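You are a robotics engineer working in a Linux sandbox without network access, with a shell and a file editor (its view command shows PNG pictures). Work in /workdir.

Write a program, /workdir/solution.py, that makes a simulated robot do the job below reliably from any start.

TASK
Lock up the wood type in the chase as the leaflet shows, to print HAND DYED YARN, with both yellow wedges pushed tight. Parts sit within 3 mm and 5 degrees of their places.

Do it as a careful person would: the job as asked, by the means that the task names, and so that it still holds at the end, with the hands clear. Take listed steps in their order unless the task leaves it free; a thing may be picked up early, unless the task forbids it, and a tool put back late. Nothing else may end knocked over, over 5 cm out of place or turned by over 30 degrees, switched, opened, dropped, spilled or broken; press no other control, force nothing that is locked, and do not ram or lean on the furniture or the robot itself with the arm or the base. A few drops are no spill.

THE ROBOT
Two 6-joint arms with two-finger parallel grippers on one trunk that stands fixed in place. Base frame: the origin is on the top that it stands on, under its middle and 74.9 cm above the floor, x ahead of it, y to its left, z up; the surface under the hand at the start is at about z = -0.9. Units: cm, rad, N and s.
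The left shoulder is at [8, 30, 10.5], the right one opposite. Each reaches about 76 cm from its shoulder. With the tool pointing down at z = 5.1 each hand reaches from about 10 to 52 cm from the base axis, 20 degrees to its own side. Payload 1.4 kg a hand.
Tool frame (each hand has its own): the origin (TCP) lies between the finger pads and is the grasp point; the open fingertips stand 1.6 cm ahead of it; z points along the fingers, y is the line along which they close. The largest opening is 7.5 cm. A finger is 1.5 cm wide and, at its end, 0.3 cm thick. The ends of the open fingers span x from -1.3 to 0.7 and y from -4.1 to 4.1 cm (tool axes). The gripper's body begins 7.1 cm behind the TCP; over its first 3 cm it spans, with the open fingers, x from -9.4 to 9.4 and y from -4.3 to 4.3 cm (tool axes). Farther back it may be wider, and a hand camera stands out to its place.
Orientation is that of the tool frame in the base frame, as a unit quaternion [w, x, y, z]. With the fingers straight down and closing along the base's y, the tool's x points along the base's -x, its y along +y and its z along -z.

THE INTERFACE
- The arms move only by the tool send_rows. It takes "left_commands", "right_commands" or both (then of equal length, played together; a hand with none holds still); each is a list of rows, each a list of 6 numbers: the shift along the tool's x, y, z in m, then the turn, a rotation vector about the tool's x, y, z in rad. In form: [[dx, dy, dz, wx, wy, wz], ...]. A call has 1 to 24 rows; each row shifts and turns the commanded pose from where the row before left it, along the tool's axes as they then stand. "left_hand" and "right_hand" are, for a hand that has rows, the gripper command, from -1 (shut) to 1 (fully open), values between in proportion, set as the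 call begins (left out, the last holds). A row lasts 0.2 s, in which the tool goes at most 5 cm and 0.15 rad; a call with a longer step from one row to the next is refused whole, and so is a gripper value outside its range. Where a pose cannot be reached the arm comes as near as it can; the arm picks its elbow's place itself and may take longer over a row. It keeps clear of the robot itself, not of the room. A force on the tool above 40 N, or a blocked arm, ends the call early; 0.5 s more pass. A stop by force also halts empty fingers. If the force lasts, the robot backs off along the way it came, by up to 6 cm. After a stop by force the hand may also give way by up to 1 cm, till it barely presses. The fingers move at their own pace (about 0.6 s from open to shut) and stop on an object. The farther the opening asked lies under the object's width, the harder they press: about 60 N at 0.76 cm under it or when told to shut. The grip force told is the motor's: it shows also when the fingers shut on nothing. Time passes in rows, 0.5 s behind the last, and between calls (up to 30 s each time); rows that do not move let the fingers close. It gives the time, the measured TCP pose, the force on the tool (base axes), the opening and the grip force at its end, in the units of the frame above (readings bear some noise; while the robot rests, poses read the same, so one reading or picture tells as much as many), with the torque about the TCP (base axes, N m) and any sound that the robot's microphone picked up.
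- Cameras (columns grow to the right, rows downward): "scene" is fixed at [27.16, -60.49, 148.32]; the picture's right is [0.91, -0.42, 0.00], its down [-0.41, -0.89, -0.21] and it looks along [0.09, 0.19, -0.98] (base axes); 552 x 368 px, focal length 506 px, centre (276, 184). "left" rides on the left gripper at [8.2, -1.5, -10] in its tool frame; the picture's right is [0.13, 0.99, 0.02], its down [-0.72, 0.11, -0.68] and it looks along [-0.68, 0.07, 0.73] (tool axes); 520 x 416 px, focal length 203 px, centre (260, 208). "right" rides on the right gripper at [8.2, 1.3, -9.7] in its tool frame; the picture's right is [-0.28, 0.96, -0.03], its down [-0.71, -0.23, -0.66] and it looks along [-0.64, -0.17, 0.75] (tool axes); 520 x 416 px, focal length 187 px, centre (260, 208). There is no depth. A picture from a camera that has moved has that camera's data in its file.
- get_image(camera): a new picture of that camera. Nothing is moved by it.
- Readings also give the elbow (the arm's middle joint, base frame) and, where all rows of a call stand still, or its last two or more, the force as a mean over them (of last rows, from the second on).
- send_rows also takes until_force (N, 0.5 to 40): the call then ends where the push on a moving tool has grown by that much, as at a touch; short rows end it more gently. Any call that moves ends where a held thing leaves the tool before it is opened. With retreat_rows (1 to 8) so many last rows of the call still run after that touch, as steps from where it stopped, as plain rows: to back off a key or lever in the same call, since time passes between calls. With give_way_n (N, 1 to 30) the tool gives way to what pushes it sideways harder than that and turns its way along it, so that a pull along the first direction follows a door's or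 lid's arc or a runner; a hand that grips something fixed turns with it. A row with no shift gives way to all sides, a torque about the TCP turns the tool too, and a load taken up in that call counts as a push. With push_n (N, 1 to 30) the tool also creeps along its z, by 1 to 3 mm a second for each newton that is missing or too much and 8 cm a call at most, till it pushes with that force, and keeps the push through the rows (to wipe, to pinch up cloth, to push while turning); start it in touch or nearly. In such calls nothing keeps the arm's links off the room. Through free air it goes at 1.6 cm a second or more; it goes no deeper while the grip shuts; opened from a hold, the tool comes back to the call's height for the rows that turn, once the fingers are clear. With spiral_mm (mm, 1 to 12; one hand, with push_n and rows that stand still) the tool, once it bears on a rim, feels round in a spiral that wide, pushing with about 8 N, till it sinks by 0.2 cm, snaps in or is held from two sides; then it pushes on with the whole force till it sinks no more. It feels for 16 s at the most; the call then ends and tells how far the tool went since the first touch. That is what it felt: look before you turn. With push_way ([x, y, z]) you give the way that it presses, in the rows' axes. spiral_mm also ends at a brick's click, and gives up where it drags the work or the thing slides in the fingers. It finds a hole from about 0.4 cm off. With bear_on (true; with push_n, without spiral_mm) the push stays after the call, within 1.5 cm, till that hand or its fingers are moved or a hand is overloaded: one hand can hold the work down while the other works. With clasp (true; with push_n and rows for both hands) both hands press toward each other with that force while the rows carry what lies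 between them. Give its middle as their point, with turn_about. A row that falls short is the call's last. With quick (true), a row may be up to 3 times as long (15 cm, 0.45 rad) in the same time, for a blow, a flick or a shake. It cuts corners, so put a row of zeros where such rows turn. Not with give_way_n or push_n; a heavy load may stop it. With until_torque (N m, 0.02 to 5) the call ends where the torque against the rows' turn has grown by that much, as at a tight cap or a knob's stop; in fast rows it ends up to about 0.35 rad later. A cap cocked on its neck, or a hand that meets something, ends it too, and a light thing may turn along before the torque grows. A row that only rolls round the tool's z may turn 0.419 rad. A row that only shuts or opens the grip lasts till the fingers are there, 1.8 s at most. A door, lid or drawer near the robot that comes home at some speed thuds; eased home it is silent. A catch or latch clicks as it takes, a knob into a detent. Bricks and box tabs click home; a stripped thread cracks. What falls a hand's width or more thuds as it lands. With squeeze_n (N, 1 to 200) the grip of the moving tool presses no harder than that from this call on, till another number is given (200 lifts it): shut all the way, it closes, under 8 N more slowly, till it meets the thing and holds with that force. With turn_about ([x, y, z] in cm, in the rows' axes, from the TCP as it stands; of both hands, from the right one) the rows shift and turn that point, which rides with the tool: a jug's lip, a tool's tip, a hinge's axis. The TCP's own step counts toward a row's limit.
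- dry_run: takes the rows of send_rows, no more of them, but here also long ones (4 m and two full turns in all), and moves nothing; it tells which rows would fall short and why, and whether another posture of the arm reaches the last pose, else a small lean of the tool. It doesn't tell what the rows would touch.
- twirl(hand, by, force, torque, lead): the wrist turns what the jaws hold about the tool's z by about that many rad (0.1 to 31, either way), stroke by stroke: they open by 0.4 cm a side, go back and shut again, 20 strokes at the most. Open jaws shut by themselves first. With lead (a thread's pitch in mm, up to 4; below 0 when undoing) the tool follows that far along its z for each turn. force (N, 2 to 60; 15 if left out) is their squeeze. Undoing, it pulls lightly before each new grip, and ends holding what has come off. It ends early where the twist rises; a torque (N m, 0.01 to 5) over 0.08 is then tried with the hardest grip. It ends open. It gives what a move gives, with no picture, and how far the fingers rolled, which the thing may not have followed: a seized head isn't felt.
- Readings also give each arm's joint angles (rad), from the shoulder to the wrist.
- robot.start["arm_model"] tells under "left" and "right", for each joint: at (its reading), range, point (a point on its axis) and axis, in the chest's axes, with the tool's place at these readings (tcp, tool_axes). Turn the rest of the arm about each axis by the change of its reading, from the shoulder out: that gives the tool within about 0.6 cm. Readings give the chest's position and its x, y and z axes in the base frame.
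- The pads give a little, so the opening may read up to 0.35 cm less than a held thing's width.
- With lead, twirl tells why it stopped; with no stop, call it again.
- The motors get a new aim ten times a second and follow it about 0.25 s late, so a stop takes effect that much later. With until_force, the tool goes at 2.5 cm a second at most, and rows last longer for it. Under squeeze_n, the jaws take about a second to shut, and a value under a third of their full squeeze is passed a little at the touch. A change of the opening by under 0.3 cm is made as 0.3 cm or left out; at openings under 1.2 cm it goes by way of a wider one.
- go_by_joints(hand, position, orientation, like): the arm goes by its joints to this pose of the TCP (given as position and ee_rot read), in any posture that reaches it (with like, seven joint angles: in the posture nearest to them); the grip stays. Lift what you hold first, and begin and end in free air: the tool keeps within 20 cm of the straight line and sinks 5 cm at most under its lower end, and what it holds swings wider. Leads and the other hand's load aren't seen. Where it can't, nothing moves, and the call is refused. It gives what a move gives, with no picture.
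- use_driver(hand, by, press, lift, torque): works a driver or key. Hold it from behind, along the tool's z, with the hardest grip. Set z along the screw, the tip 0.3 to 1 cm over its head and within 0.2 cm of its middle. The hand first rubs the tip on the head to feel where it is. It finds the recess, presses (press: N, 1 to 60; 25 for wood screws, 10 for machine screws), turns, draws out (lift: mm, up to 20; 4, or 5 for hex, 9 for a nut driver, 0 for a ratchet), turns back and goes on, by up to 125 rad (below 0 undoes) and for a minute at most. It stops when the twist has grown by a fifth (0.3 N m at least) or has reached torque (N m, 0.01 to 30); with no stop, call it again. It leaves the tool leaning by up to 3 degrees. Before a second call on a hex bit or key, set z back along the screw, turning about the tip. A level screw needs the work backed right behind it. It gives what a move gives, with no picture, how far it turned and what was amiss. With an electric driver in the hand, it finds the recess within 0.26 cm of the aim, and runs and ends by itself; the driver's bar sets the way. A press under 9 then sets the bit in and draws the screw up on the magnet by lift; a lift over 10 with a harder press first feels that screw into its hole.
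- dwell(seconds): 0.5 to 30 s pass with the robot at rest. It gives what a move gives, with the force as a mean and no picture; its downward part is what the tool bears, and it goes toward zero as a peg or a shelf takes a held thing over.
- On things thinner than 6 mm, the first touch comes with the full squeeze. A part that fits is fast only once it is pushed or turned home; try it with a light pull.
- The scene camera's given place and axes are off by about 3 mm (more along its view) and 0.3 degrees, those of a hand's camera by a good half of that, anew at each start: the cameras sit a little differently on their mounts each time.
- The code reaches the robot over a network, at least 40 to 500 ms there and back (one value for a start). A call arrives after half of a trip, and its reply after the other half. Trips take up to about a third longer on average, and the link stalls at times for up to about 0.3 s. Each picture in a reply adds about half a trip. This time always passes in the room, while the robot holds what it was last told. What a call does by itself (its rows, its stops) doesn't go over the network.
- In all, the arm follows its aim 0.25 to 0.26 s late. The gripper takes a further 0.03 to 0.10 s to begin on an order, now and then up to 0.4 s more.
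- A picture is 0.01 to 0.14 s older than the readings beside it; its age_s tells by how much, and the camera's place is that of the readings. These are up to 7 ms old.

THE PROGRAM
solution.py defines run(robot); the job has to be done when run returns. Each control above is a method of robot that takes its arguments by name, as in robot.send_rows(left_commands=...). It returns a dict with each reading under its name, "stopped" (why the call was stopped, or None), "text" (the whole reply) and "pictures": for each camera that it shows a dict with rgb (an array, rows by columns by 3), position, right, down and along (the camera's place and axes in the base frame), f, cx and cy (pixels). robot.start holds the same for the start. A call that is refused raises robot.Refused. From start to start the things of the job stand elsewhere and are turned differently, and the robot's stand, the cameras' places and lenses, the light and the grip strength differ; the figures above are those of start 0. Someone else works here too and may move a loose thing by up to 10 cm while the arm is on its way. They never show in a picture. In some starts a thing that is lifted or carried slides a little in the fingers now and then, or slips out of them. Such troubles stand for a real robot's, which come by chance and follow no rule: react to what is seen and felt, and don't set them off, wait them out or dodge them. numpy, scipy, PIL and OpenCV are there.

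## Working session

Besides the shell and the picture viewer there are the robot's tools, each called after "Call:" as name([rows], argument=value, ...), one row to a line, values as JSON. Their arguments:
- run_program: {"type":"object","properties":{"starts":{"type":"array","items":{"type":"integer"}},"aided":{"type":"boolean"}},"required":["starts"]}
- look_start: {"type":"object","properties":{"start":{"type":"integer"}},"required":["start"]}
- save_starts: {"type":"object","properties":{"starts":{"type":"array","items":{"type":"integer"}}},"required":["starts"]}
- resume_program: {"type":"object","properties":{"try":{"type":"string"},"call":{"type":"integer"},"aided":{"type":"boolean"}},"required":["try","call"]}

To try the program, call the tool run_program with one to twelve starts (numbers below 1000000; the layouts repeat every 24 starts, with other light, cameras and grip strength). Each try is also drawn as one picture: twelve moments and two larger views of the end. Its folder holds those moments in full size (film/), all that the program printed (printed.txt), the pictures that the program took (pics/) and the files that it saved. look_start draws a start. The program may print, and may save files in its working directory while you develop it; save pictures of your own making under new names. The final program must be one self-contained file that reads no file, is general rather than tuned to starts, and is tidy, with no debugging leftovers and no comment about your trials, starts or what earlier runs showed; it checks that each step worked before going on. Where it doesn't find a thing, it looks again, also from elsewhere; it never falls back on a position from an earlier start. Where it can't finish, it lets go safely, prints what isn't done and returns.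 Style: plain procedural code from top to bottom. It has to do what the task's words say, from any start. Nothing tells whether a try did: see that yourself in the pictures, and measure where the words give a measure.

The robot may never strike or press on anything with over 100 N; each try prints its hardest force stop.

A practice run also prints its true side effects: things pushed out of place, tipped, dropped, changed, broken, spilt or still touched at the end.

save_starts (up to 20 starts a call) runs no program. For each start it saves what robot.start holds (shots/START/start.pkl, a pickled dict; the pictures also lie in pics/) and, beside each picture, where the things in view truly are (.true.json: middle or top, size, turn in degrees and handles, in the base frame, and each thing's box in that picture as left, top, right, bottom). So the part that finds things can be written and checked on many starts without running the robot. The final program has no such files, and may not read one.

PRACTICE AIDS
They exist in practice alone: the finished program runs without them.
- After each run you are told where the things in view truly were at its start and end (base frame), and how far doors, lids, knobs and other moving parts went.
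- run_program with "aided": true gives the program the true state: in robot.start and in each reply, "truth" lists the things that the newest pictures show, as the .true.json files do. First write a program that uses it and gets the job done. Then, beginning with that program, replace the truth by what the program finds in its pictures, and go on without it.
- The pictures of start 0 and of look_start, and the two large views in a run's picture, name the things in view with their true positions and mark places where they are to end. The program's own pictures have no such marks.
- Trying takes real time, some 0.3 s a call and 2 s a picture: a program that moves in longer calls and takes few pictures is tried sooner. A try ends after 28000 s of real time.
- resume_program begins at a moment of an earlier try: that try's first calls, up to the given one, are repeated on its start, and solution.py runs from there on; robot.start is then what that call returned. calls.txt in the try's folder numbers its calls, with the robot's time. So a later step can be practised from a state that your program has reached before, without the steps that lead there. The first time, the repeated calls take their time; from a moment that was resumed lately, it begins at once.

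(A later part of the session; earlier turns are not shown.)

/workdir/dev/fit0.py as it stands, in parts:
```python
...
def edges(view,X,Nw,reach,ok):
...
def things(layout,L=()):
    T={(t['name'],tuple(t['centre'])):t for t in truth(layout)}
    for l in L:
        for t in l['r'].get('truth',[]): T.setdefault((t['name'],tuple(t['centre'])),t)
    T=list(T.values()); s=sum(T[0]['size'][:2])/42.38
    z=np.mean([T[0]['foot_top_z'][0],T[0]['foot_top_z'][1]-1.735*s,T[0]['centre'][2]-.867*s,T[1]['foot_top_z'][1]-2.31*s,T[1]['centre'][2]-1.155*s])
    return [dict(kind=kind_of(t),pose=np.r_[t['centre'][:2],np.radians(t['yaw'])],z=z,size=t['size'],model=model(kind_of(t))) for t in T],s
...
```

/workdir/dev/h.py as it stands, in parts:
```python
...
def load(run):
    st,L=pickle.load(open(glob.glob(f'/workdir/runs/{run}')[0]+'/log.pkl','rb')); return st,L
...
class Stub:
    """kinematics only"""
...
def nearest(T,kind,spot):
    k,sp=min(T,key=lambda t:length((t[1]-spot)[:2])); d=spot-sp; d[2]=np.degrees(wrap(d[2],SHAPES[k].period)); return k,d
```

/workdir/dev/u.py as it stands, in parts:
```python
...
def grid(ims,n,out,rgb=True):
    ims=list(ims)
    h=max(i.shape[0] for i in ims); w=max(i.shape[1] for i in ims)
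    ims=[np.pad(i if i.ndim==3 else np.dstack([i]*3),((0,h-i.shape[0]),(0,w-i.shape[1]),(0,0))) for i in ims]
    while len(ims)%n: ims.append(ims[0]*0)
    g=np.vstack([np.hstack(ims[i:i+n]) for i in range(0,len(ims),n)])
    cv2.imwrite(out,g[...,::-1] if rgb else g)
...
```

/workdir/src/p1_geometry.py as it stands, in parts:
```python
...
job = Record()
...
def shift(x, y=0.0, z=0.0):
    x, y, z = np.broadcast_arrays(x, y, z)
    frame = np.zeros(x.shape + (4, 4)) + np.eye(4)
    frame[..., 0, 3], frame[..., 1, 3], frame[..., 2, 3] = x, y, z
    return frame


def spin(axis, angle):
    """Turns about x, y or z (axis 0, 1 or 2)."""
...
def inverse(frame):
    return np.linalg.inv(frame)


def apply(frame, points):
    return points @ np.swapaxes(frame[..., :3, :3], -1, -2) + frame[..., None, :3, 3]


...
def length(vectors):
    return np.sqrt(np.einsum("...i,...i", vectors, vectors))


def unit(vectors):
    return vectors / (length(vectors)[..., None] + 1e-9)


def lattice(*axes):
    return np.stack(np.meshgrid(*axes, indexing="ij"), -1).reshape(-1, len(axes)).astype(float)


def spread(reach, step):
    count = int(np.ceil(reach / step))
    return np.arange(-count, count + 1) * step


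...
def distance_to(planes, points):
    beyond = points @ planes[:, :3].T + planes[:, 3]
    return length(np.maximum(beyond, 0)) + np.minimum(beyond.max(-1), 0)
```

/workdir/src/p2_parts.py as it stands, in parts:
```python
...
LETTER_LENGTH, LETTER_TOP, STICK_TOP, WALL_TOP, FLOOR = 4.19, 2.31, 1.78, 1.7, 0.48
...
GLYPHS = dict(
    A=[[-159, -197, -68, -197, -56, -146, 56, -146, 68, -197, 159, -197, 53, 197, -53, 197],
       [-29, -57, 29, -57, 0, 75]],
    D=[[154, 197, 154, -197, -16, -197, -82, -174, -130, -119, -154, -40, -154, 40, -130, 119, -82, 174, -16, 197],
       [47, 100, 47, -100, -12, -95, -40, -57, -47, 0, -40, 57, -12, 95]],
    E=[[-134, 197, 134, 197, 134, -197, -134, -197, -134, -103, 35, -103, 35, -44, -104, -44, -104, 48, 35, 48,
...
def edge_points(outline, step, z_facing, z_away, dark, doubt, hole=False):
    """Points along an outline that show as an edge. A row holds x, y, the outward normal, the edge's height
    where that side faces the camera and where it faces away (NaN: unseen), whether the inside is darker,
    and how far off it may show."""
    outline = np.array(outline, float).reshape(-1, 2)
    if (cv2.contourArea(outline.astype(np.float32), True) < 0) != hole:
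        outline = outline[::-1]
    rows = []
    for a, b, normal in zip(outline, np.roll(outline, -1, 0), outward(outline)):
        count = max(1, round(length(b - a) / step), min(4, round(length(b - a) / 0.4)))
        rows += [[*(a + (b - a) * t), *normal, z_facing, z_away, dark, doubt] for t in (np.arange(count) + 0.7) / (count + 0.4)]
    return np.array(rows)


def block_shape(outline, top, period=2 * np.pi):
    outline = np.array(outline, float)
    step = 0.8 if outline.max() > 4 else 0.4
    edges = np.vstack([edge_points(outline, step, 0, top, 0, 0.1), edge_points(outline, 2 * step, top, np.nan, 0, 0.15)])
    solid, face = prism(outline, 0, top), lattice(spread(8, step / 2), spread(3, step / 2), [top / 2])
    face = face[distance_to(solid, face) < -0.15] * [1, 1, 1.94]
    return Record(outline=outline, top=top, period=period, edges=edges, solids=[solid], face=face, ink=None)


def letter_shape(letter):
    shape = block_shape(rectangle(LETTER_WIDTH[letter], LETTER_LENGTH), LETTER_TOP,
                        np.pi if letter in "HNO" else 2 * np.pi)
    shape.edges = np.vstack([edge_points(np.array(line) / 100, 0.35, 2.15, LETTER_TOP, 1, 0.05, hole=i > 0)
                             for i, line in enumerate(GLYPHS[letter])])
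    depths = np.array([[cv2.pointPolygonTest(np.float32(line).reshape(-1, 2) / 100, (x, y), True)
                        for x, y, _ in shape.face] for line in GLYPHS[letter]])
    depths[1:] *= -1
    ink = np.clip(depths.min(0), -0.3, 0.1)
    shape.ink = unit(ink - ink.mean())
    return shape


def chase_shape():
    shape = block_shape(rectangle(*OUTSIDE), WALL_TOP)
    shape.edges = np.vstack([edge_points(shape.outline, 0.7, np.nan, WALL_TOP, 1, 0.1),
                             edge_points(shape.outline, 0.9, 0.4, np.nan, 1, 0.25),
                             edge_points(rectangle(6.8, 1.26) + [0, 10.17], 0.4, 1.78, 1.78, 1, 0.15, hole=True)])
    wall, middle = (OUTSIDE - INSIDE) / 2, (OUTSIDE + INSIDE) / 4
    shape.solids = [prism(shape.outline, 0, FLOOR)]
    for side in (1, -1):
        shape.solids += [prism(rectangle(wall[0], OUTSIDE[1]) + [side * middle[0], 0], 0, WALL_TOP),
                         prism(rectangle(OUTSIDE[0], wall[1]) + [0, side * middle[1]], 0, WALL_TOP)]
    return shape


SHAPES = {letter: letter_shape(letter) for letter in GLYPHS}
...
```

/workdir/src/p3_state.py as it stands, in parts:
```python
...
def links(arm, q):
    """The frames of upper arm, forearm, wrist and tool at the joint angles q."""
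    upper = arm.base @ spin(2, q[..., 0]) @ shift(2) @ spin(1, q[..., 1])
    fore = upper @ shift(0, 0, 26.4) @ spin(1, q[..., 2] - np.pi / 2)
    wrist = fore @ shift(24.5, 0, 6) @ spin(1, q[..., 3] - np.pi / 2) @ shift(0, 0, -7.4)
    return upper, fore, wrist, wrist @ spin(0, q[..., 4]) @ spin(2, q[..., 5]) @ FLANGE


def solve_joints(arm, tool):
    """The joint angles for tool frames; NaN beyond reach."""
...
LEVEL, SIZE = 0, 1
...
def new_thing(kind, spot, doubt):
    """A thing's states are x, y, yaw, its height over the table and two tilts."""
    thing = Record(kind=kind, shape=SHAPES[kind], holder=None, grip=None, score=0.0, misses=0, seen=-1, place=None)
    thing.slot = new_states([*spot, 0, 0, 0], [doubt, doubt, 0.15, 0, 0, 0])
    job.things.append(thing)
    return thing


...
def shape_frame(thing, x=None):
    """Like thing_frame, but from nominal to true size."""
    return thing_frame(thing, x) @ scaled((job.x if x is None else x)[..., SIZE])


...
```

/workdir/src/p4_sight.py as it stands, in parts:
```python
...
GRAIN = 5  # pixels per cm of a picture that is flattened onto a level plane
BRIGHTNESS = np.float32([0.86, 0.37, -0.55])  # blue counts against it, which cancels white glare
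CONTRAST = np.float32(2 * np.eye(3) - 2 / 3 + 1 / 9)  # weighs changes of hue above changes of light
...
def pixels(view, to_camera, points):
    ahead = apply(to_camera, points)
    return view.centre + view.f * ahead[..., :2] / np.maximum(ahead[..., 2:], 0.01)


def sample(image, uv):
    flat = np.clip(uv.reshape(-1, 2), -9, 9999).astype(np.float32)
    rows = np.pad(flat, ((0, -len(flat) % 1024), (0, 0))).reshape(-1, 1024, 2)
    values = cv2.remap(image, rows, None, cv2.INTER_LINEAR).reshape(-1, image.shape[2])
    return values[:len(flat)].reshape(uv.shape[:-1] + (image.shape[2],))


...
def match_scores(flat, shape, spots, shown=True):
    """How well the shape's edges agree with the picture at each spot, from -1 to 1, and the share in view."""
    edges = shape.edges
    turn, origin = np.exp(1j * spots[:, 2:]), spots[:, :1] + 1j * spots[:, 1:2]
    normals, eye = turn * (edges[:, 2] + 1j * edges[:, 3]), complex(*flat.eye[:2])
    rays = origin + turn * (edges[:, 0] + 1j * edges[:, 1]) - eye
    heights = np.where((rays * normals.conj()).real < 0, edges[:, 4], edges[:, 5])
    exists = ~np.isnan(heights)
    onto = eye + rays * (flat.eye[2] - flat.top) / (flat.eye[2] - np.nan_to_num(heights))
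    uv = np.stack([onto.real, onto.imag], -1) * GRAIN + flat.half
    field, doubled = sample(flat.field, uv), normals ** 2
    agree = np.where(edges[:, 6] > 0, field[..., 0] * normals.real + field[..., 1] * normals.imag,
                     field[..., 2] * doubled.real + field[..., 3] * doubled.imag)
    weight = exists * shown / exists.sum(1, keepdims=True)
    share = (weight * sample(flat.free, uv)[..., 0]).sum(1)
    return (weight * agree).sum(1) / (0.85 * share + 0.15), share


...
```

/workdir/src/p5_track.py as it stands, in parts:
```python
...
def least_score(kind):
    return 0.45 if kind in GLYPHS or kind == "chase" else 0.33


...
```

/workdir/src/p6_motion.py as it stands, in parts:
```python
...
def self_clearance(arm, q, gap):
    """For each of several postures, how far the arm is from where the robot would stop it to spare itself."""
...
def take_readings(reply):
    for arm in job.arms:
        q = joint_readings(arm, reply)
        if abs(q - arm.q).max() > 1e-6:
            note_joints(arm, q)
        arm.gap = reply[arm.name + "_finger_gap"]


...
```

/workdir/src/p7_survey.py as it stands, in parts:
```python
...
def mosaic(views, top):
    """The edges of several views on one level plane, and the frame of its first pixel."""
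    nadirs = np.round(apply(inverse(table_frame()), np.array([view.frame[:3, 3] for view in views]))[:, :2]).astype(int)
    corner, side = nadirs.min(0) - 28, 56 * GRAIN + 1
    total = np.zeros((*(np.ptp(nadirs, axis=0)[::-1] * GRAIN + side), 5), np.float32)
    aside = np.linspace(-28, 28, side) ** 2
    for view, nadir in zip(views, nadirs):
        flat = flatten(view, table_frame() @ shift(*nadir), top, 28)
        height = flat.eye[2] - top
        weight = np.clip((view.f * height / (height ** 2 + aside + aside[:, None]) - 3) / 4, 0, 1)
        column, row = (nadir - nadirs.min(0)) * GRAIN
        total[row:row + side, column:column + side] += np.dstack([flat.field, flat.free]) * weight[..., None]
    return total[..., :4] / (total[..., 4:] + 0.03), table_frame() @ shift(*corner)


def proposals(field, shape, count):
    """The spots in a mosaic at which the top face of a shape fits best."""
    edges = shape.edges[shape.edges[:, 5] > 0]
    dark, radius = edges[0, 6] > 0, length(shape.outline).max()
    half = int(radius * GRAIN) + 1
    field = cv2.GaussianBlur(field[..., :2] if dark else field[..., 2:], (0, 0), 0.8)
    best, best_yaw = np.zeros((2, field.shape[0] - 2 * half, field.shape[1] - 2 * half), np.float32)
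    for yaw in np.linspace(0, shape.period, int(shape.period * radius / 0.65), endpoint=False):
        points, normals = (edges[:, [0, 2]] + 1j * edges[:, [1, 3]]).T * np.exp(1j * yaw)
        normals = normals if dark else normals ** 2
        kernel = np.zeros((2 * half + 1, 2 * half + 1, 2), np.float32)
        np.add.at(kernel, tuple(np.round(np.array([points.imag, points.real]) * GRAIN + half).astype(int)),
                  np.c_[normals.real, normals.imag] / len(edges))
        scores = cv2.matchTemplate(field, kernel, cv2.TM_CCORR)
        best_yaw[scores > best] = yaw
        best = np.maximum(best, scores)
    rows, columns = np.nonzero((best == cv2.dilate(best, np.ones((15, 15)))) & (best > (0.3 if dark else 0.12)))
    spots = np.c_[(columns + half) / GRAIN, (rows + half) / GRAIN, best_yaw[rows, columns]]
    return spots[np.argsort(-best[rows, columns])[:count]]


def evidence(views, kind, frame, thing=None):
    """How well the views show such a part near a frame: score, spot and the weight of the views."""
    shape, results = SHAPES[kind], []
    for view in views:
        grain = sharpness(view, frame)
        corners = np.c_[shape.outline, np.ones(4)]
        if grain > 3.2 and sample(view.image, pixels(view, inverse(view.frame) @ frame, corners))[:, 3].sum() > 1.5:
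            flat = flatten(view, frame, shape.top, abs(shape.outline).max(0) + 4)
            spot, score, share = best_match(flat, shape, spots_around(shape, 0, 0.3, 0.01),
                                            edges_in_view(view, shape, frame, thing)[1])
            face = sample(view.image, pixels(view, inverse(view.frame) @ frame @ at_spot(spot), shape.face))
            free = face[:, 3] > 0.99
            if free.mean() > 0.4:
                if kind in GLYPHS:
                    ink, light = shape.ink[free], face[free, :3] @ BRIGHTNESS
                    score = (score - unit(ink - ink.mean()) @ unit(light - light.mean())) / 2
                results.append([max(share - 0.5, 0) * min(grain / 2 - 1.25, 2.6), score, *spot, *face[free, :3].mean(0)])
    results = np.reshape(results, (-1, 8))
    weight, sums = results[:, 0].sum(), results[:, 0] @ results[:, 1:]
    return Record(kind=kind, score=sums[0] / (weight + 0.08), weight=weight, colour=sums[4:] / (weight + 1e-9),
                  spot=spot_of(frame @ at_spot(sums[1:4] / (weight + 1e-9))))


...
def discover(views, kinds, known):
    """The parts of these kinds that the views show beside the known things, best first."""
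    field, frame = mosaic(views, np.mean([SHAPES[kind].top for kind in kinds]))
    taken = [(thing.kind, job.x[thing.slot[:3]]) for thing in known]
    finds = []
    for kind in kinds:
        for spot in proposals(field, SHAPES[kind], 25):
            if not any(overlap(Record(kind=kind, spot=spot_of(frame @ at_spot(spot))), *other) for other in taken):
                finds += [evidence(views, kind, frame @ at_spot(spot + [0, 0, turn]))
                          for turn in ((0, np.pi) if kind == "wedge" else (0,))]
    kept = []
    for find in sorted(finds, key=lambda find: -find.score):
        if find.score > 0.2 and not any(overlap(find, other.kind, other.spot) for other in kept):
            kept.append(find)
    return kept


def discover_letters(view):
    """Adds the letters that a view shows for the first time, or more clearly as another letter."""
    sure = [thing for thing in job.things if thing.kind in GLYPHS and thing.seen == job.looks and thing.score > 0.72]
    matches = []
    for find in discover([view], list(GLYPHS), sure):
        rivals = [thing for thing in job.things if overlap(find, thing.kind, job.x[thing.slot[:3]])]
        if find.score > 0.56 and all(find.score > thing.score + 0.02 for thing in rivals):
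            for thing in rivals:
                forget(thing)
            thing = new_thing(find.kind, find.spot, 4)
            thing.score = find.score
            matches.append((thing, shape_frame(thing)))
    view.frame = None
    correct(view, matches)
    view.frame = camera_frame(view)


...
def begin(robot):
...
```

View /workdir/v/a.png

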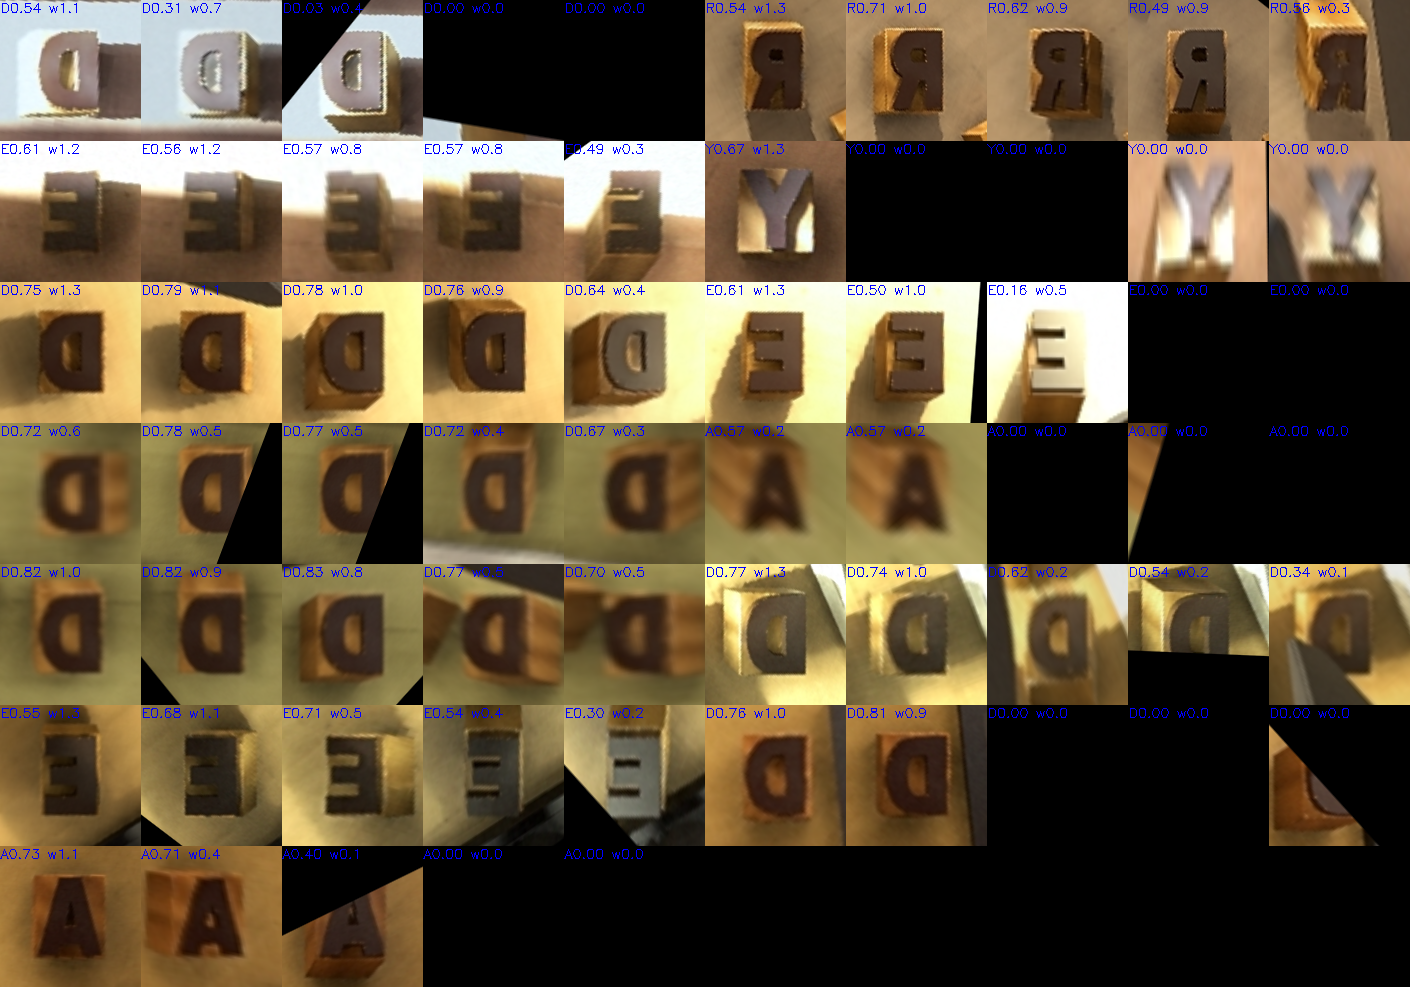

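```bash
cd /workdir && python - <<'E'
p='/workdir/src/p2_parts.py'; s=open(p).read()
s=s.replace('''    ink = np.clip(depths.min(0), -0.3, 0.1)
    shape.ink = unit(ink - ink.mean())
''','''    shape.ink, shape.bare = depths.min(0) > 0.1, depths.min(0) < -0.13
''').replace(", face=face, ink=None)",", face=face)").replace("distance_to(solid, face) < -0.15","distance_to(solid, face) < -0.08")
open(p,'w').write(s)
p='/workdir/src/p7_survey.py'; s=open(p).read()
s=s.replace('''                    ink, light = shape.ink[free], face[free, :3] @ BRIGHTNESS
                    score = (score - unit(ink - ink.mean()) @ unit(light - light.mean())) / 2
''','''                    score = MIX * score + (1 - MIX) * ink_score(face[free & shape.ink, :3], face[free & shape.bare, :3])
''').replace('''def evidence(''','''MIX = 0.5
def ink_score(ink, bare):
    """Near 1 where the colours on a glyph are all alike and those beside it differ from them."""
    changes = [colours - np.median(ink, 0) for colours in (ink, bare)]
    on, beside = (np.sqrt(abs((change @ CONTRAST * change).sum(1))) for change in changes)
    usual = SG * np.median(beside) + 0.02
    return np.exp(-(on / usual) ** 2).mean() - np.exp(-(beside / usual) ** 2).mean()


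def evidence(''').replace("free.mean() > 0.4","free.mean() > 0.6")
open(p,'w').write(s)
p='/workdir/src/p4_sight.py'; s=open(p).read()
s=s.replace('''    agree = np.where(edges[:, 6] > 0, field[..., 0] * normals.real + field[..., 1] * normals.imag,
                     field[..., 2] * doubled.real + field[..., 3] * doubled.imag)
''','''    rises = field[..., 0] * normals.real + field[..., 1] * normals.imag
    changes = field[..., 2] * doubled.real + field[..., 3] * doubled.imag
    agree = np.where(edges[:, 6] > 0, AG(rises, changes), changes)
''')
open(p,'w').write(s)
E
cat > dev/c3.py <<'E'
exec(open('dev/h.py').read())
import collections
RIV=dict(A='Y',D='OD',E='RE',H='N',N='H',R='RE',Y='A')
for k in sys.argv[1:]:
  SG=.6; MIX=.5; AG=lambda r,c:r; exec(k); R=collections.defaultdict(list); single=[]
  for f in sorted(glob.glob('/tmp/c_*.pkl')):
    vars(job).update(vars(pickle.load(open(f,'rb'))))
    for t in job.things:
        if t.kind not in GLYPHS or (t.kind=='Y' and 'start2.' in f): continue
        fr=shape_frame(t); a=evidence(job.views,t.kind,fr,t).score
        b=max(evidence(job.views,r,fr@spin(2,np.pi*(r==t.kind or r in 'AY')),t).score for r in RIV[t.kind]); R[t.kind].append((a,a-b))
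        single+=[e.score for e in (evidence([v],t.kind,fr,t) for v in job.views) if e.weight>.5]
  print(k,'single',np.percentile(single,[1,3,10,50]),'min %.2f'%min(np.min(v,0)[0] for v in R.values()),*[f'{c}{np.percentile(np.array(v)[:,1],[0,50])}' for c,v in sorted(R.items())])
E
python dev/c3.py "MIX=0" "MIX=0;SG=.4" "MIX=0;SG=.8" "MIX=1" & python dev/c3.py "MIX=1;AG=lambda r,c:c" "MIX=1;AG=lambda r,c:(r+c)/2" "MIX=1;AG=lambda r,c:np.maximum(r,.7*c)"  "MIX=1;AG=lambda r,c:np.maximum(r,0)**2"; wait
```

```text
MIX=0 single [0.45 0.59 0.66 0.74] min 0.34 A[0.04 0.07] D[-0.01  0.07] E[0.16 0.21] H[0.01 0.03] N[0.18 0.2 ] R[0.24 0.39] Y[0.09 0.15]
MIX=0;SG=.4 single [0.43 0.61 0.67 0.78] min 0.34 A[0.02 0.09] D[-0.03  0.06] E[0.16 0.23] H[-0.02  0.  ] N[0.21 0.24] R[0.26 0.44] Y[0.15 0.19]
MIX=0;SG=.8 single [0.41 0.52 0.57 0.64] min 0.29 A[0.02 0.06] D[-0.02  0.05] E[0.12 0.16] H[0.01 0.03] N[0.13 0.16] R[0.21 0.28] Y[0.06 0.11]
MIX=1 single [0.5  0.57 0.67 0.76] min 0.38 A[-0.03  0.1 ] D[0.01 0.06] E[0.12 0.2 ] H[0.1  0.12] N[0.03 0.08] R[0.17 0.26] Y[-0.02  0.33]
MIX=1;AG=lambda r,c:c single [0.49 0.51 0.55 0.64] min 0.40 A[0.01 0.19] D[0.05 0.11] E[0.16 0.23] H[0.13 0.17] N[0.07 0.1 ] R[0.24 0.3 ] Y[0.19 0.32]
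MIX=1;AG=lambda r,c:(r+c)/2 single [0.5  0.54 0.61 0.7 ] min 0.40 A[-0.    0.14] D[0.03 0.09] E[0.18 0.21] H[0.13 0.15] N[0.06 0.09] R[0.24 0.28] Y[0.08 0.33]
MIX=1;AG=lambda r,c:np.maximum(r,.7*c) single [0.58 0.65 0.69 0.77] min 0.54 A[-0.03  0.12] D[0.01 0.06] E[0.14 0.16] H[0.1  0.12] N[0.05 0.08] R[0.19 0.25] Y[0.08 0.28]
MIX=1;AG=lambda r,c:np.maximum(r,0)**2 single [0.4  0.52 0.58 0.66] min 0.31 A[-0.01  0.16] D[0.01 0.08] E[0.09 0.16] H[0.09 0.12] N[0.08 0.11] R[0.21 0.27] Y[0.   0.33]
```

```bash
cd /workdir && python dev/c3.py "MIX=1;AG=lambda r,c:np.maximum(c,0)**2" "MIX=1;AG=lambda r,c:np.maximum(c,0)" "MIX=1;AG=lambda r,c:np.maximum(c,-.2)*(.85+.15*r)"  & python dev/c3.py  "MIX=1;AG=lambda r,c:np.maximum(r**3,.8*c)" "MIX=.7;SG=.4;AG=lambda r,c:c"  "MIX=1;AG=lambda r,c:.8*c+.2*r"; wait
```

```text
MIX=1;AG=lambda r,c:np.maximum(c,0)**2 single [0.36 0.4  0.43 0.51] min 0.34 A[0.07 0.19] D[0.05 0.13] E[0.1  0.16] H[0.05 0.09] N[0.08 0.11] R[0.16 0.2 ] Y[0.17 0.29]
MIX=1;AG=lambda r,c:np.maximum(c,0) single [0.5  0.54 0.56 0.64] min 0.45 A[0.05 0.18] D[0.05 0.11] E[0.12 0.18] H[0.09 0.12] N[0.08 0.11] R[0.18 0.23] Y[0.18 0.3 ]
MIX=1;AG=lambda r,c:np.maximum(c,-.2)*(.85+.15*r) single [0.48 0.5  0.54 0.63] min 0.41 A[0.03 0.19] D[0.04 0.11] E[0.14 0.2 ] H[0.11 0.14] N[0.08 0.11] R[0.2  0.26] Y[0.18 0.32]
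MIX=1;AG=lambda r,c:np.maximum(r**3,.8*c) single [0.48 0.49 0.53 0.6 ] min 0.40 A[0.   0.17] D[0.02 0.1 ] E[0.12 0.15] H[0.09 0.11] N[0.09 0.1 ] R[0.18 0.23] Y[0.16 0.29]
MIX=.7;SG=.4;AG=lambda r,c:c single [0.49 0.57 0.6  0.68] min 0.46 A[0.01 0.16] D[0.05 0.1 ] E[0.19 0.25] H[0.1  0.13] N[0.12 0.15] R[0.29 0.35] Y[0.19 0.29]
MIX=1;AG=lambda r,c:.8*c+.2*r single [0.48 0.53 0.57 0.66] min 0.44 A[0.01 0.17] D[0.04 0.1 ] E[0.18 0.23] H[0.13 0.16] N[0.07 0.1 ] R[0.23 0.29] Y[0.17 0.32]
```

```bash
cd /workdir && python - <<'E'
p='/workdir/src/p2_parts.py'; s=open(p).read()
a=s.index("    depths = np.array([[cv2"); b=s.index("    return shape\n\n\ndef chase_shape")
s=s[:a]+s[b:]
s=s.replace("distance_to(solid, face) < -0.08","distance_to(solid, face) < -0.2")
s=s.replace("0.35, 2.15, LETTER_TOP, 1, 0.05","0.35, 2.15, LETTER_TOP, 0.2, 0.05").replace("WALL_TOP, 1, 0.1)","WALL_TOP, 0.7, 0.1)").replace("np.nan, 1, 0.25)","np.nan, 0.7, 0.25)").replace("1.78, 1.78, 1, 0.15","1.78, 1.78, 0.7, 0.15")
s=s.replace("whether the inside is darker,","how surely the inside is darker,")
open(p,'w').write(s)
p='/workdir/src/p7_survey.py'; s=open(p).read()
a=s.index("MIX = 0.5"); b=s.index("def evidence(")
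s=s[:a]+s[b:]
a=s.index("            free = face[:, 3] > 0.99"); b=s.index("    results = np.reshape(results, (-1, 8))")
s=s[:a]+'''            colour = face[:, 3] @ face[:, :3] / (face[:, 3].sum() + 1e-9)
            results.append([max(share - 0.5, 0) * min(grain / 2 - 1.25, 2.6), score, *spot, *colour])
'''+s[b:]
s=s.replace('''    dark, radius = edges[0, 6] > 0, length(shape.outline).max()
''','''    radius = length(shape.outline).max()
''').replace("field[..., :2] if dark else field[..., 2:]","field").replace('''        normals = normals if dark else normals ** 2
''','''        normals = normals ** 2
''').replace("(best > (0.3 if dark else 0.12))","(best > least)").replace("def proposals(field, shape, count):","def proposals(field, shape, least):").replace("[:count]]","[:25]]").replace("proposals(field, SHAPES[kind], 25)","proposals(field, SHAPES[kind], 0.25 if kind in GLYPHS else 0.12)")
s=s.replace("* GRAIN + side), 5), np.float32)","* GRAIN + side), 3), np.float32)").replace("np.dstack([flat.field, flat.free]) * weight","np.dstack([flat.field[..., 2:], flat.free]) * weight").replace("total[..., :4] / (total[..., 4:] + 0.03)","total[..., :2] / (total[..., 2:] + 0.03)")
s=s.replace("thing.score > 0.72]","thing.score > 0.6]").replace("find.score > 0.56 and","find.score > 0.46 and")
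open(p,'w').write(s)
p='/workdir/src/p4_sight.py'; s=open(p).read()
s=s.replace("np.where(edges[:, 6] > 0, AG(rises, changes), changes)","edges[:, 6] * rises + (1 - edges[:, 6]) * np.maximum(changes, -0.3)")
open(p,'w').write(s)
p='/workdir/src/p5_track.py'; s=open(p).read()
s=s.replace('0.45 if kind in GLYPHS or kind == "chase" else 0.33','0.4 if kind in GLYPHS or kind == "chase" else 0.33')
open(p,'w').write(s)
E
cat > dev/c5.py <<'E'
exec(open('dev/h.py').read())
for f in sorted(glob.glob('/tmp/c_*.pkl'))[int(sys.argv[1])::2]:
    vars(job).update(vars(pickle.load(open(f,'rb')))); job.things=[t for t in job.things if t.kind=='chase']; o=[f[7:-4]]; t0=time.time()
    job.things[0].shape=SHAPES['chase']
    for kinds in (list(GLYPHS),['strip','dark taper','red taper'],[k for k in SHAPES if k[0] in 'wb']):
        o.append('\n  ')
        for e in discover(job.views,kinds,job.things):
            k,d=nearest(job.T,e.kind,e.spot); ok=k==e.kind and length(d[:2])<1 and abs(d[2])<8
            if ok or (e.kind in 'SO' and e.score>.45): new_thing(e.kind,e.spot,.1)
            if e.score>.33 and not (ok and k in GLYPHS and e.score>.52): c=e.colour; o.append('%s%s%.2f'%('+' if ok else '!' if length(d[:2])<2 else '-',e.kind.split()[-1 if e.kind[0]=='b' else 0][:4],e.score)+('' if e.kind in GLYPHS else '(%.0f %.0f %.0f)'%(-10*c[0],100*(c[0]-c[1]),100*(c[1]-c[2]))))
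    print(*o,'n',len([t for t in job.things if t.kind not in 'SO']),'%.0fs'%(time.time()-t0))
E
(python dev/c5.py 0 >/tmp/o1 & python dev/c5.py 1 > /tmp/o2; wait); cat /tmp/o1 /tmp/o2 | sed 's/0\././g'
```

```text
014_start0 
   -S.53 +D.46 -D.41 -N.39 !N.39 -A.38 -A.37 -N.37 -N.36 !N.35 -E.34 
   +dark.81(9 31 13) +red.81(3 72 15) +stri.79(3 16 35) +stri.78(3 15 35) -dark.53(12 2 3) -stri.50(7 47 11) -red.49(6 20 8) -dark.40(8 17 8) -red.38(1 -6 -3) -dark.36(4 2 11) -dark.36(5 20 9) -red.35(2 20 11) -red.34(3 2 11) 
   -wedg.80(2 12 69) -wedg.80(3 14 72) -end.67(5 25 43) -wedg.48(2 7 7) -end.45(6 12 10) -wedg.40(6 22 31) -wedg.39(7 20 11) -face.37(6 18 7) -face.35(2 -9 -5) -face.35(6 42 57) -side.34(8 4 10) n 17 11s
014_start7 
   -O.70 -S.47 -A.41 -D.37 -N.37 -H.37 -N.36 -N.36 !N.34 -D.33 
   +red.81(7 48 36) +dark.78(11 20 17) +stri.74(5 27 30) +stri.68(5 29 32) -stri.50(12 13 18) -red.40(5 8 15) -stri.38(9 30 27) -stri.37(1 17 28) -stri.36(-0 3 3) -stri.34(8 15 21) 
   +wedg.64(4 22 54) -wedg.46(5 28 31) -wedg.43(5 29 32) -side.37(7 29 47) -wedg.35(2 13 24) -end.35(9 39 44) -wedg.34(11 47 34) n 18 11s
016_start28 
   -S.62 -N.48 -D.42 -D.41 -A.41 -N.41 -N.35 !H.35 !Y.35 -Y.34 
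   +dark.81(10 27 19) +red.80(5 64 23) +stri.77(3 20 31) +stri.70(2 22 35) -stri.45(13 8 28) -stri.37(11 8 27) -red.37(5 15 55) 
   +wedg.73(2 17 76) -wedg.55(7 17 44) -side.48(5 19 66) -face.45(11 -1 12) -wedg.43(5 54 67) -wedg.40(8 16 43) -face.39(12 1 11) -side.35(9 17 48) n 18 11s
016_start33 
   !N.41 -N.39 -Y.37 -N.37 -Y.36 -N.36 -D.34 -N.34 
   -red.80(2 75 44) +dark.80(6 40 25) +stri.75(1 37 41) +stri.71(0 35 40) -stri.57(10 22 10) !stri.55(4 36 24) -dark.44(1 42 26) -stri.42(10 22 12) -dark.41(2 37 22) -dark.39(4 32 30) -stri.35(2 14 7) 
   -wedg.74(0 26 81) -wedg.54(2 42 50) -wedg.53(4 42 45) -wedg.48(2 76 46) -wedg.47(8 46 66) -side.41(13 13 8) -side.34(11 15 11) -end.33(-0 34 27) n 16 11s
016_start43 
   -S.45 -N.38 -N.37 -A.34 
   -red.80(5 63 43) +dark.79(9 25 25) +stri.71(3 20 49) +stri.67(2 21 51) -stri.56(6 16 38) -stri.52(11 5 14) -red.51(5 18 41) -stri.48(9 -1 8) -stri.47(10 9 22) -red.46(3 13 43) -stri.43(-0 9 45) -stri.42(8 14 33) -stri.37(-0 10 45) 
   -wedg.71(2 16 80) -wedg.64(0 -2 51) -side.52(5 62 46) -face.49(3 15 45) -wedg.48(7 22 39) -wedg.46(5 42 67) -wedg.41(6 65 57) -face.40(4 14 43) -face.37(7 17 33) -wedg.37(3 10 47) -side.36(7 1 14) -wedg.35(-1 7 43) -wedg.35(8 66 43) -wedg.33(6 62 52) n 16 11s
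016_start46 
   -O.63 -S.52 -N.44 !N.37 -Y.34 -N.34 !N.33 
   -red.82(5 73 31) +dark.82(10 35 20) +stri.74(2 36 39) +stri.70(2 39 42) -stri.55(11 20 36) -stri.49(7 24 46) -dark.46(9 23 44) -dark.44(4 25 53) -stri.43(12 16 22) -stri.34(-0 14 16) -stri.34(0 17 17) 
   -wedg.53(5 73 30) -wedg.36(6 63 83) -side.36(8 63 58) -wedg.33(-1 14 16) n 16 11s
014_start2 
   -O.77 -N.42 !N.40 -A.40 -A.40 -N.38 -N.36 -N.36 -N.34 -N.33 
   -red.80(4 74 23) +dark.78(11 32 12) +stri.67(5 24 22) +stri.63(4 26 25) -stri.56(10 11 21) -red.51(14 6 5) -dark.49(6 13 34) -stri.41(4 23 36) -red.40(11 10 16) -dark.37(7 16 32) 
   -wedg.79(2 20 90) -wedg.62(1 17 88) -side.54(4 43 35) -side.53(3 76 24) -wedg.45(4 76 23) -wedg.39(10 37 56) n 15 11s
015_start12 
   -O.76 -S.57 !N.41 -N.41 !N.40 -N.38 -A.37 -D.37 -D.35 
   +dark.79(8 35 16) !stri.59(8 28 24) +stri.56(2 27 28) +stri.55(1 25 28) -red.49(12 5 7) -stri.47(8 19 20) -stri.47(5 25 26) -red.44(3 28 29) -red.43(3 18 23) -red.42(6 49 93) -stri.40(4 24 28) -red.35(-0 24 30) 
   -wedg.79(1 23 77) -wedg.75(1 21 70) -wedg.51(1 14 24) -end.40(5 22 26) -wedg.39(7 32 43) -wedg.38(5 50 104) -end.38(7 30 39) -face.38(5 25 26) -wedg.36(4 28 35) n 16 11s
016_start29 
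   -S.52 -N.40 -N.40 -A.40 !N.39 -Y.37 -D.36 -N.34 -N.34 -N.33 
   +red.81(6 55 25) +dark.81(10 21 15) +stri.76(2 26 49) +stri.74(3 28 48) -stri.60(7 16 35) -dark.48(5 21 34) -stri.48(8 15 31) -red.45(8 18 34) -red.44(5 17 34) -stri.44(10 14 27) -stri.39(-1 -0 27) 
   -wedg.76(2 22 90) -wedg.75(1 19 81) -side.66(5 35 59) -wedg.40(8 17 34) -wedg.35(6 5 10) -wedg.35(7 15 33) -wedg.35(12 45 39) n 17 12s
016_start38 
   -O.74 -Y.50 -D.40 -Y.39 -N.38 -Y.37 -N.37 !N.37 -Y.36 -N.36 -N.36 -Y.36 
   -red.77(3 69 36) +dark.75(9 31 24) +stri.67(2 24 37) +stri.66(3 26 39) -red.58(12 5 7) -red.54(9 14 35) !stri.52(7 10 38) -stri.40(1 5 12) -red.38(5 9 41) -stri.37(2 6 12) 
   -wedg.77(2 25 69) -wedg.74(2 26 74) -side.58(3 31 57) -wedg.56(4 63 30) -wedg.48(3 72 39) -wedg.39(11 14 18) -wedg.39(12 5 6) -wedg.38(11 47 58) -wedg.35(6 8 40) -side.34(6 21 47) -end.33(6 51 77) -face.33(14 12 17) n 15 10s
016_start44 
   -A.38 -N.35 -Y.35 -N.35 -Y.34 -N.34 -D.33 
   -red.78(3 77 30) +stri.76(2 24 59) +dark.76(8 31 20) +stri.65(2 23 61) -stri.57(10 26 28) -red.50(6 36 32) -stri.49(6 33 29) -red.44(11 13 15) -dark.42(4 37 29) -stri.37(7 23 23) -stri.33(1 13 18) 
   -wedg.79(1 29 105) -wedg.78(1 27 90) -end.62(4 33 74) -wedg.54(3 79 33) -wedg.43(7 12 20) -end.42(4 31 66) -wedg.41(9 12 13) -wedg.40(5 33 73) -wedg.39(11 5 6) -wedg.33(6 57 35) n 16 11s
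016_start47 
   -S.48 -Y.38 -D.36 -Y.35 !N.35 -Y.34 -N.34 -N.34 
   +red.83(0 66 57) +dark.78(6 32 31) +stri.73(-0 26 47) +stri.68(-0 26 48) -stri.57(9 13 16) -stri.56(11 8 6) -stri.54(8 18 29) -stri.49(5 18 31) -stri.49(5 16 30) -stri.47(6 25 33) -stri.43(12 10 9) -stri.40(-1 1 7) 
   -wedg.80(-1 31 66) -wedg.76(-1 30 71) -wedg.47(10 16 22) -side.41(2 16 34) -face.41(1 41 50) -wedg.41(-1 1 7) -side.37(9 6 3) -face.36(4 54 34) -face.34(4 54 37) n 17 12s
```

```bash
cd /workdir && cat >> dev/h.py <<'E'
def colour_map(views,mid,R=52,res=4,marks=True):
    P=lattice(spread(R,1/res)[::-1],spread(R,1/res),[0])[:,[1,0,2]]+[*mid,job.x[LEVEL]+2]; n=int(np.sqrt(len(P))); S=np.zeros((len(P),3)); W=np.zeros(len(P))+1e-6; G=np.zeros(len(P))
    for v in views:
        uv=pixels(v,inverse(v.frame),P); r=v.frame[:3,3]-P; g=v.f*r[:,2]/(r**2).sum(1)*(sample(v.image,uv)[:,3]>.99); w=g**4; S+=sample(v.rgb,uv)*w[:,None]; W+=w; G=np.maximum(G,g)
    im=(S/W[:,None]*np.where(G>4,1,.6)[:,None]).reshape(n,n,3).astype(np.uint8).copy()
    for t in job.things if marks else []:
        p=(apply(shape_frame(t),np.c_[t.shape.outline,np.zeros(4)])[:,:2]-mid)*[res,-res]+n//2; cv2.polylines(im,[(p*16).astype(np.int32)],True,(0,255,0),1,cv2.LINE_AA,4); cv2.putText(im,t.kind[:2],tuple(p.max(0).astype(int)),0,.35,(0,255,255))
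    return im
E
cat > /tmp/a.py <<'E'
exec(open('dev/h.py').read())
ims=[]
for n in (46,12,7,28,33):
    vars(job).update(vars(pickle.load(open(glob.glob(f'/tmp/c_*start{n}.pkl')[0],'rb')))); ims+=[colour_map(job.views,job.chase_pose[:2],res=3.8),np.clip(colour_map(job.scenes[1:],job.chase_pose[:2],res=3.8,marks=False)/.6,0,255).astype(np.uint8)]
grid(ims,4,'v/a.png')
E
python /tmp/a.py
```

```text
(no output)
```

View /workdir/v/a.png

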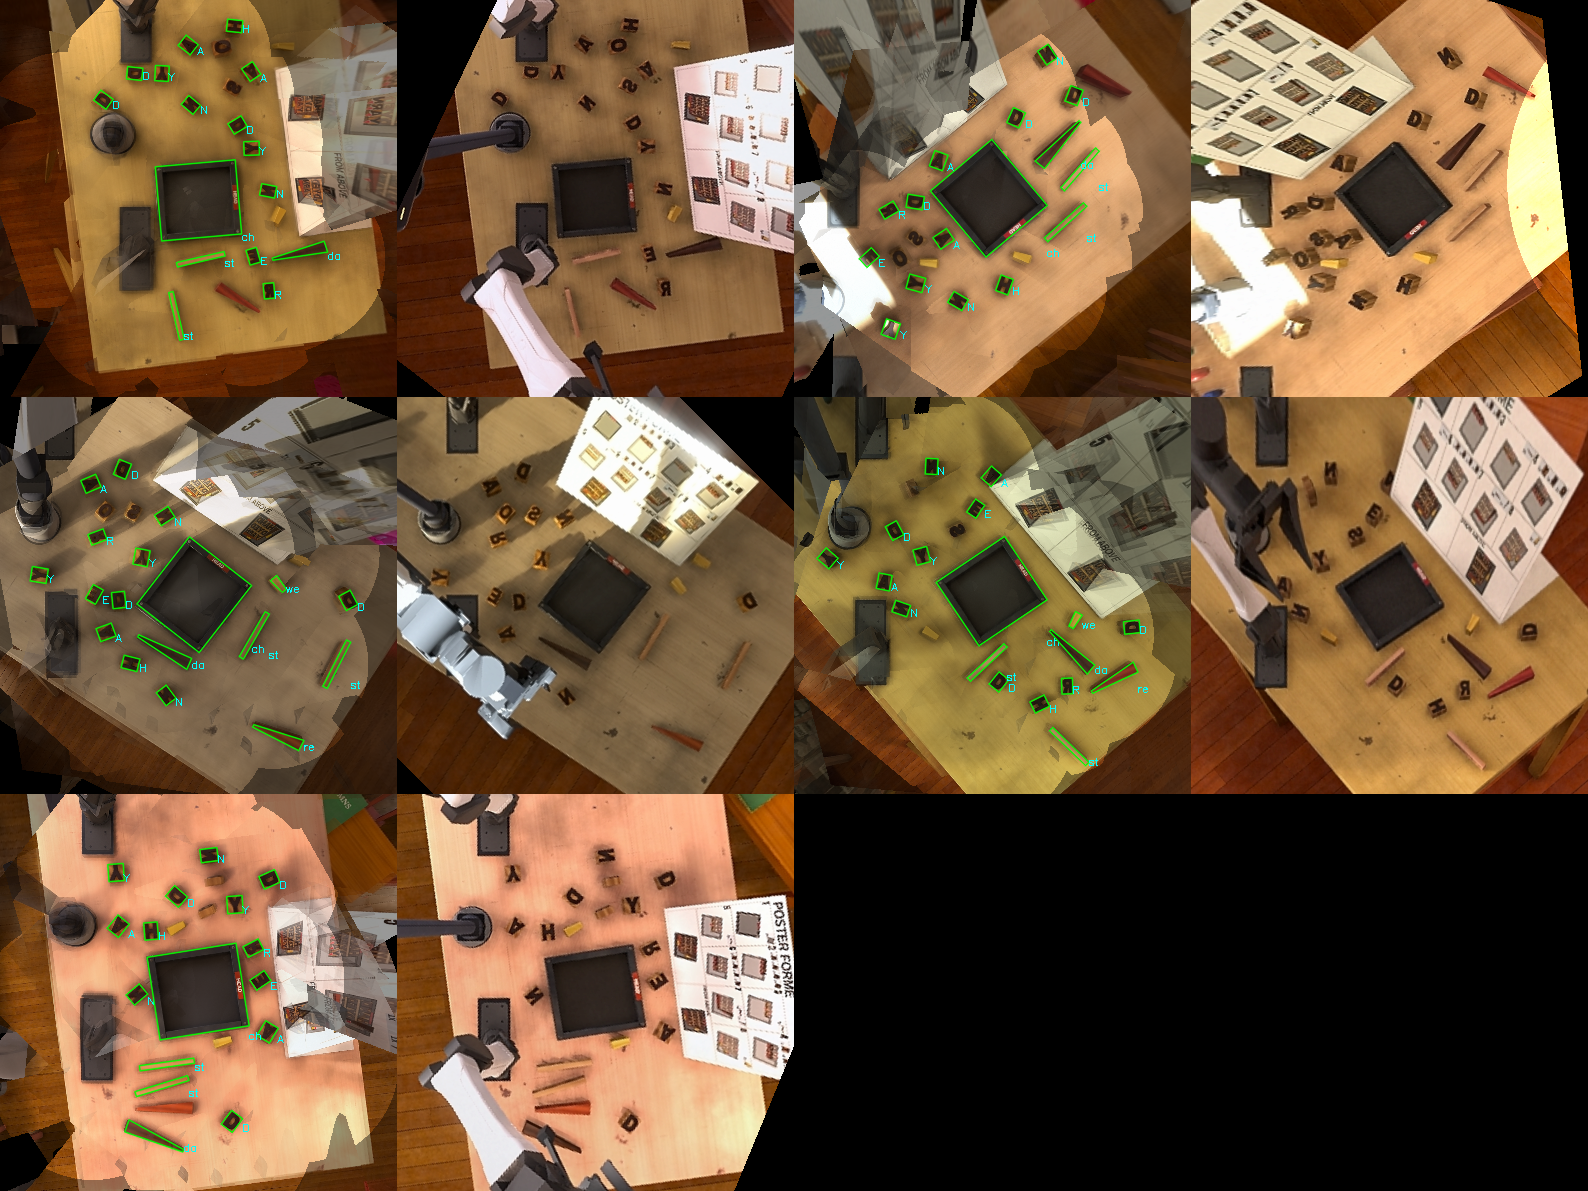

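```bash
cd /workdir && cat > dev/short.py <<'E'
exec(open('dev/h.py').read())
import re
for run in sys.argv[1:]:
  st,L=load(run); begin(Record(start=st)); T={a.name:links(a,a.q)[3] for a in job.arms}; print(run,[l['name'][0] for l in L[:4]],*[a.q for a in job.arms])
  for i,l in enumerate(L):
    if 'r' not in l: continue
    for arm in job.arms:
      if l['kw'].get('hand')==arm.name and 'position' in l['kw']: T[arm.name]=shift(*l['kw']['position']); T[arm.name][:3,:3]=Rotation.from_quat(np.roll(l['kw']['orientation'],-1)).as_matrix()
      if arm.name+'_commands' in l['kw'] and l['name']=='send_rows':
        Q=[]
        for r in np.array(l['kw'][arm.name+'_commands']):
            S=shift(*r[:3]*100); S[:3,:3]=Rotation.from_rotvec(r[3:]).as_matrix(); T[arm.name]=T[arm.name]@S; Q.append(solve_joints(arm,T[arm.name]))
        m=re.search(r'\(row (\d+): ([^)]*)',l['r']['text'])
        if m: k=int(m[1])-1; print(i,arm.name,m[0],Q[k],links(arm,Q[k])[3][:3,3],self_clearance(arm,np.array(Q[max(k-1,0):k+2]),arm.gap))
    if 'right_joint angles' in l['r']: take_readings(l['r'])
E
python dev/short.py 016_start47 016_start43 016_start28
```

```text
016_start47 ['s', 's', 'g', 's'] [-0.01  0.44  1.33  1.4  -0.01  0.01] [ 0.01  0.45  1.29  1.42  0.01 -0.01]
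53 right (row 2: the arm would meet the robot's body; short by 1.2 cm and 0.052 rad [2.23 0.24 1.59 1.41 0.12 0.8 ] [-10.34  -7.13  11.71] [1.61 1.82 2.63]
55 right (row 1: the arm would meet the robot's body; short by 0.5 cm and 0.017 rad [2.25 0.25 1.49 1.47 0.12 0.81] [-11.41  -6.62  13.73] [2.1  1.97]
016_start43 ['s', 's', 'g', 's'] [-0.01  0.44  1.33  1.38 -0.01  0.01] [ 0.01  0.46  1.29  1.42  0.01 -0.01]
54 left (row 6: the arm would meet the robot's body; short by 2.2 cm and 0.017 rad [-2.55  0.19  1.61  1.38  0.48 -1.44] [-13.3    3.28  16.56] [2.26 4.56 4.07]
016_start28 ['s', 's', 'g', 's'] [-0.01  0.44  1.33  1.39 -0.01  0.01] [-1.08  0.38  1.4   1.35 -0.01  1.08]
```

```bash
cd /workdir && cat > /tmp/a.py <<'E'
exec(open('dev/h.py').read())
st,L=load('016_start28'); begin(Stub(st)); print([(list(l['kw']),l['r']['right_position']) for l in L[:2]],st['pictures']['scene']['position'])
print(np.array([pickle.load(open(f'shots/{s}/start.pkl','rb'))['pictures']['scene']['position'] for s in range(24)]).round().astype(int).tolist())
E
python /tmp/a.py
```

```text
[(['left_commands'], [18.9, -63.08, 11.71]), (['right_commands'], [23.91, -45.05, 40.56])] [  46.38 -112.95  121.81]
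[[27, -60, 148], [13, -45, 111], [-2, -4, 105], [3, 6, 107], [26, -48, 116], [16, -38, 116], [14, -54, 140], [23, -40, 116], [-2, 2, 118], [8, -5, 109], [20, -34, 112], [-11, 11, 141], [130, 31, 76], [8, -21, 116], [47, -16, 107], [-22, 40, 88], [-2, -10, 110], [13, -35, 115], [-18, 7, 145], [1, 10, 101], [25, -60, 112], [11, -22, 112], [4, 12, 103], [-5, -11, 110]]
```

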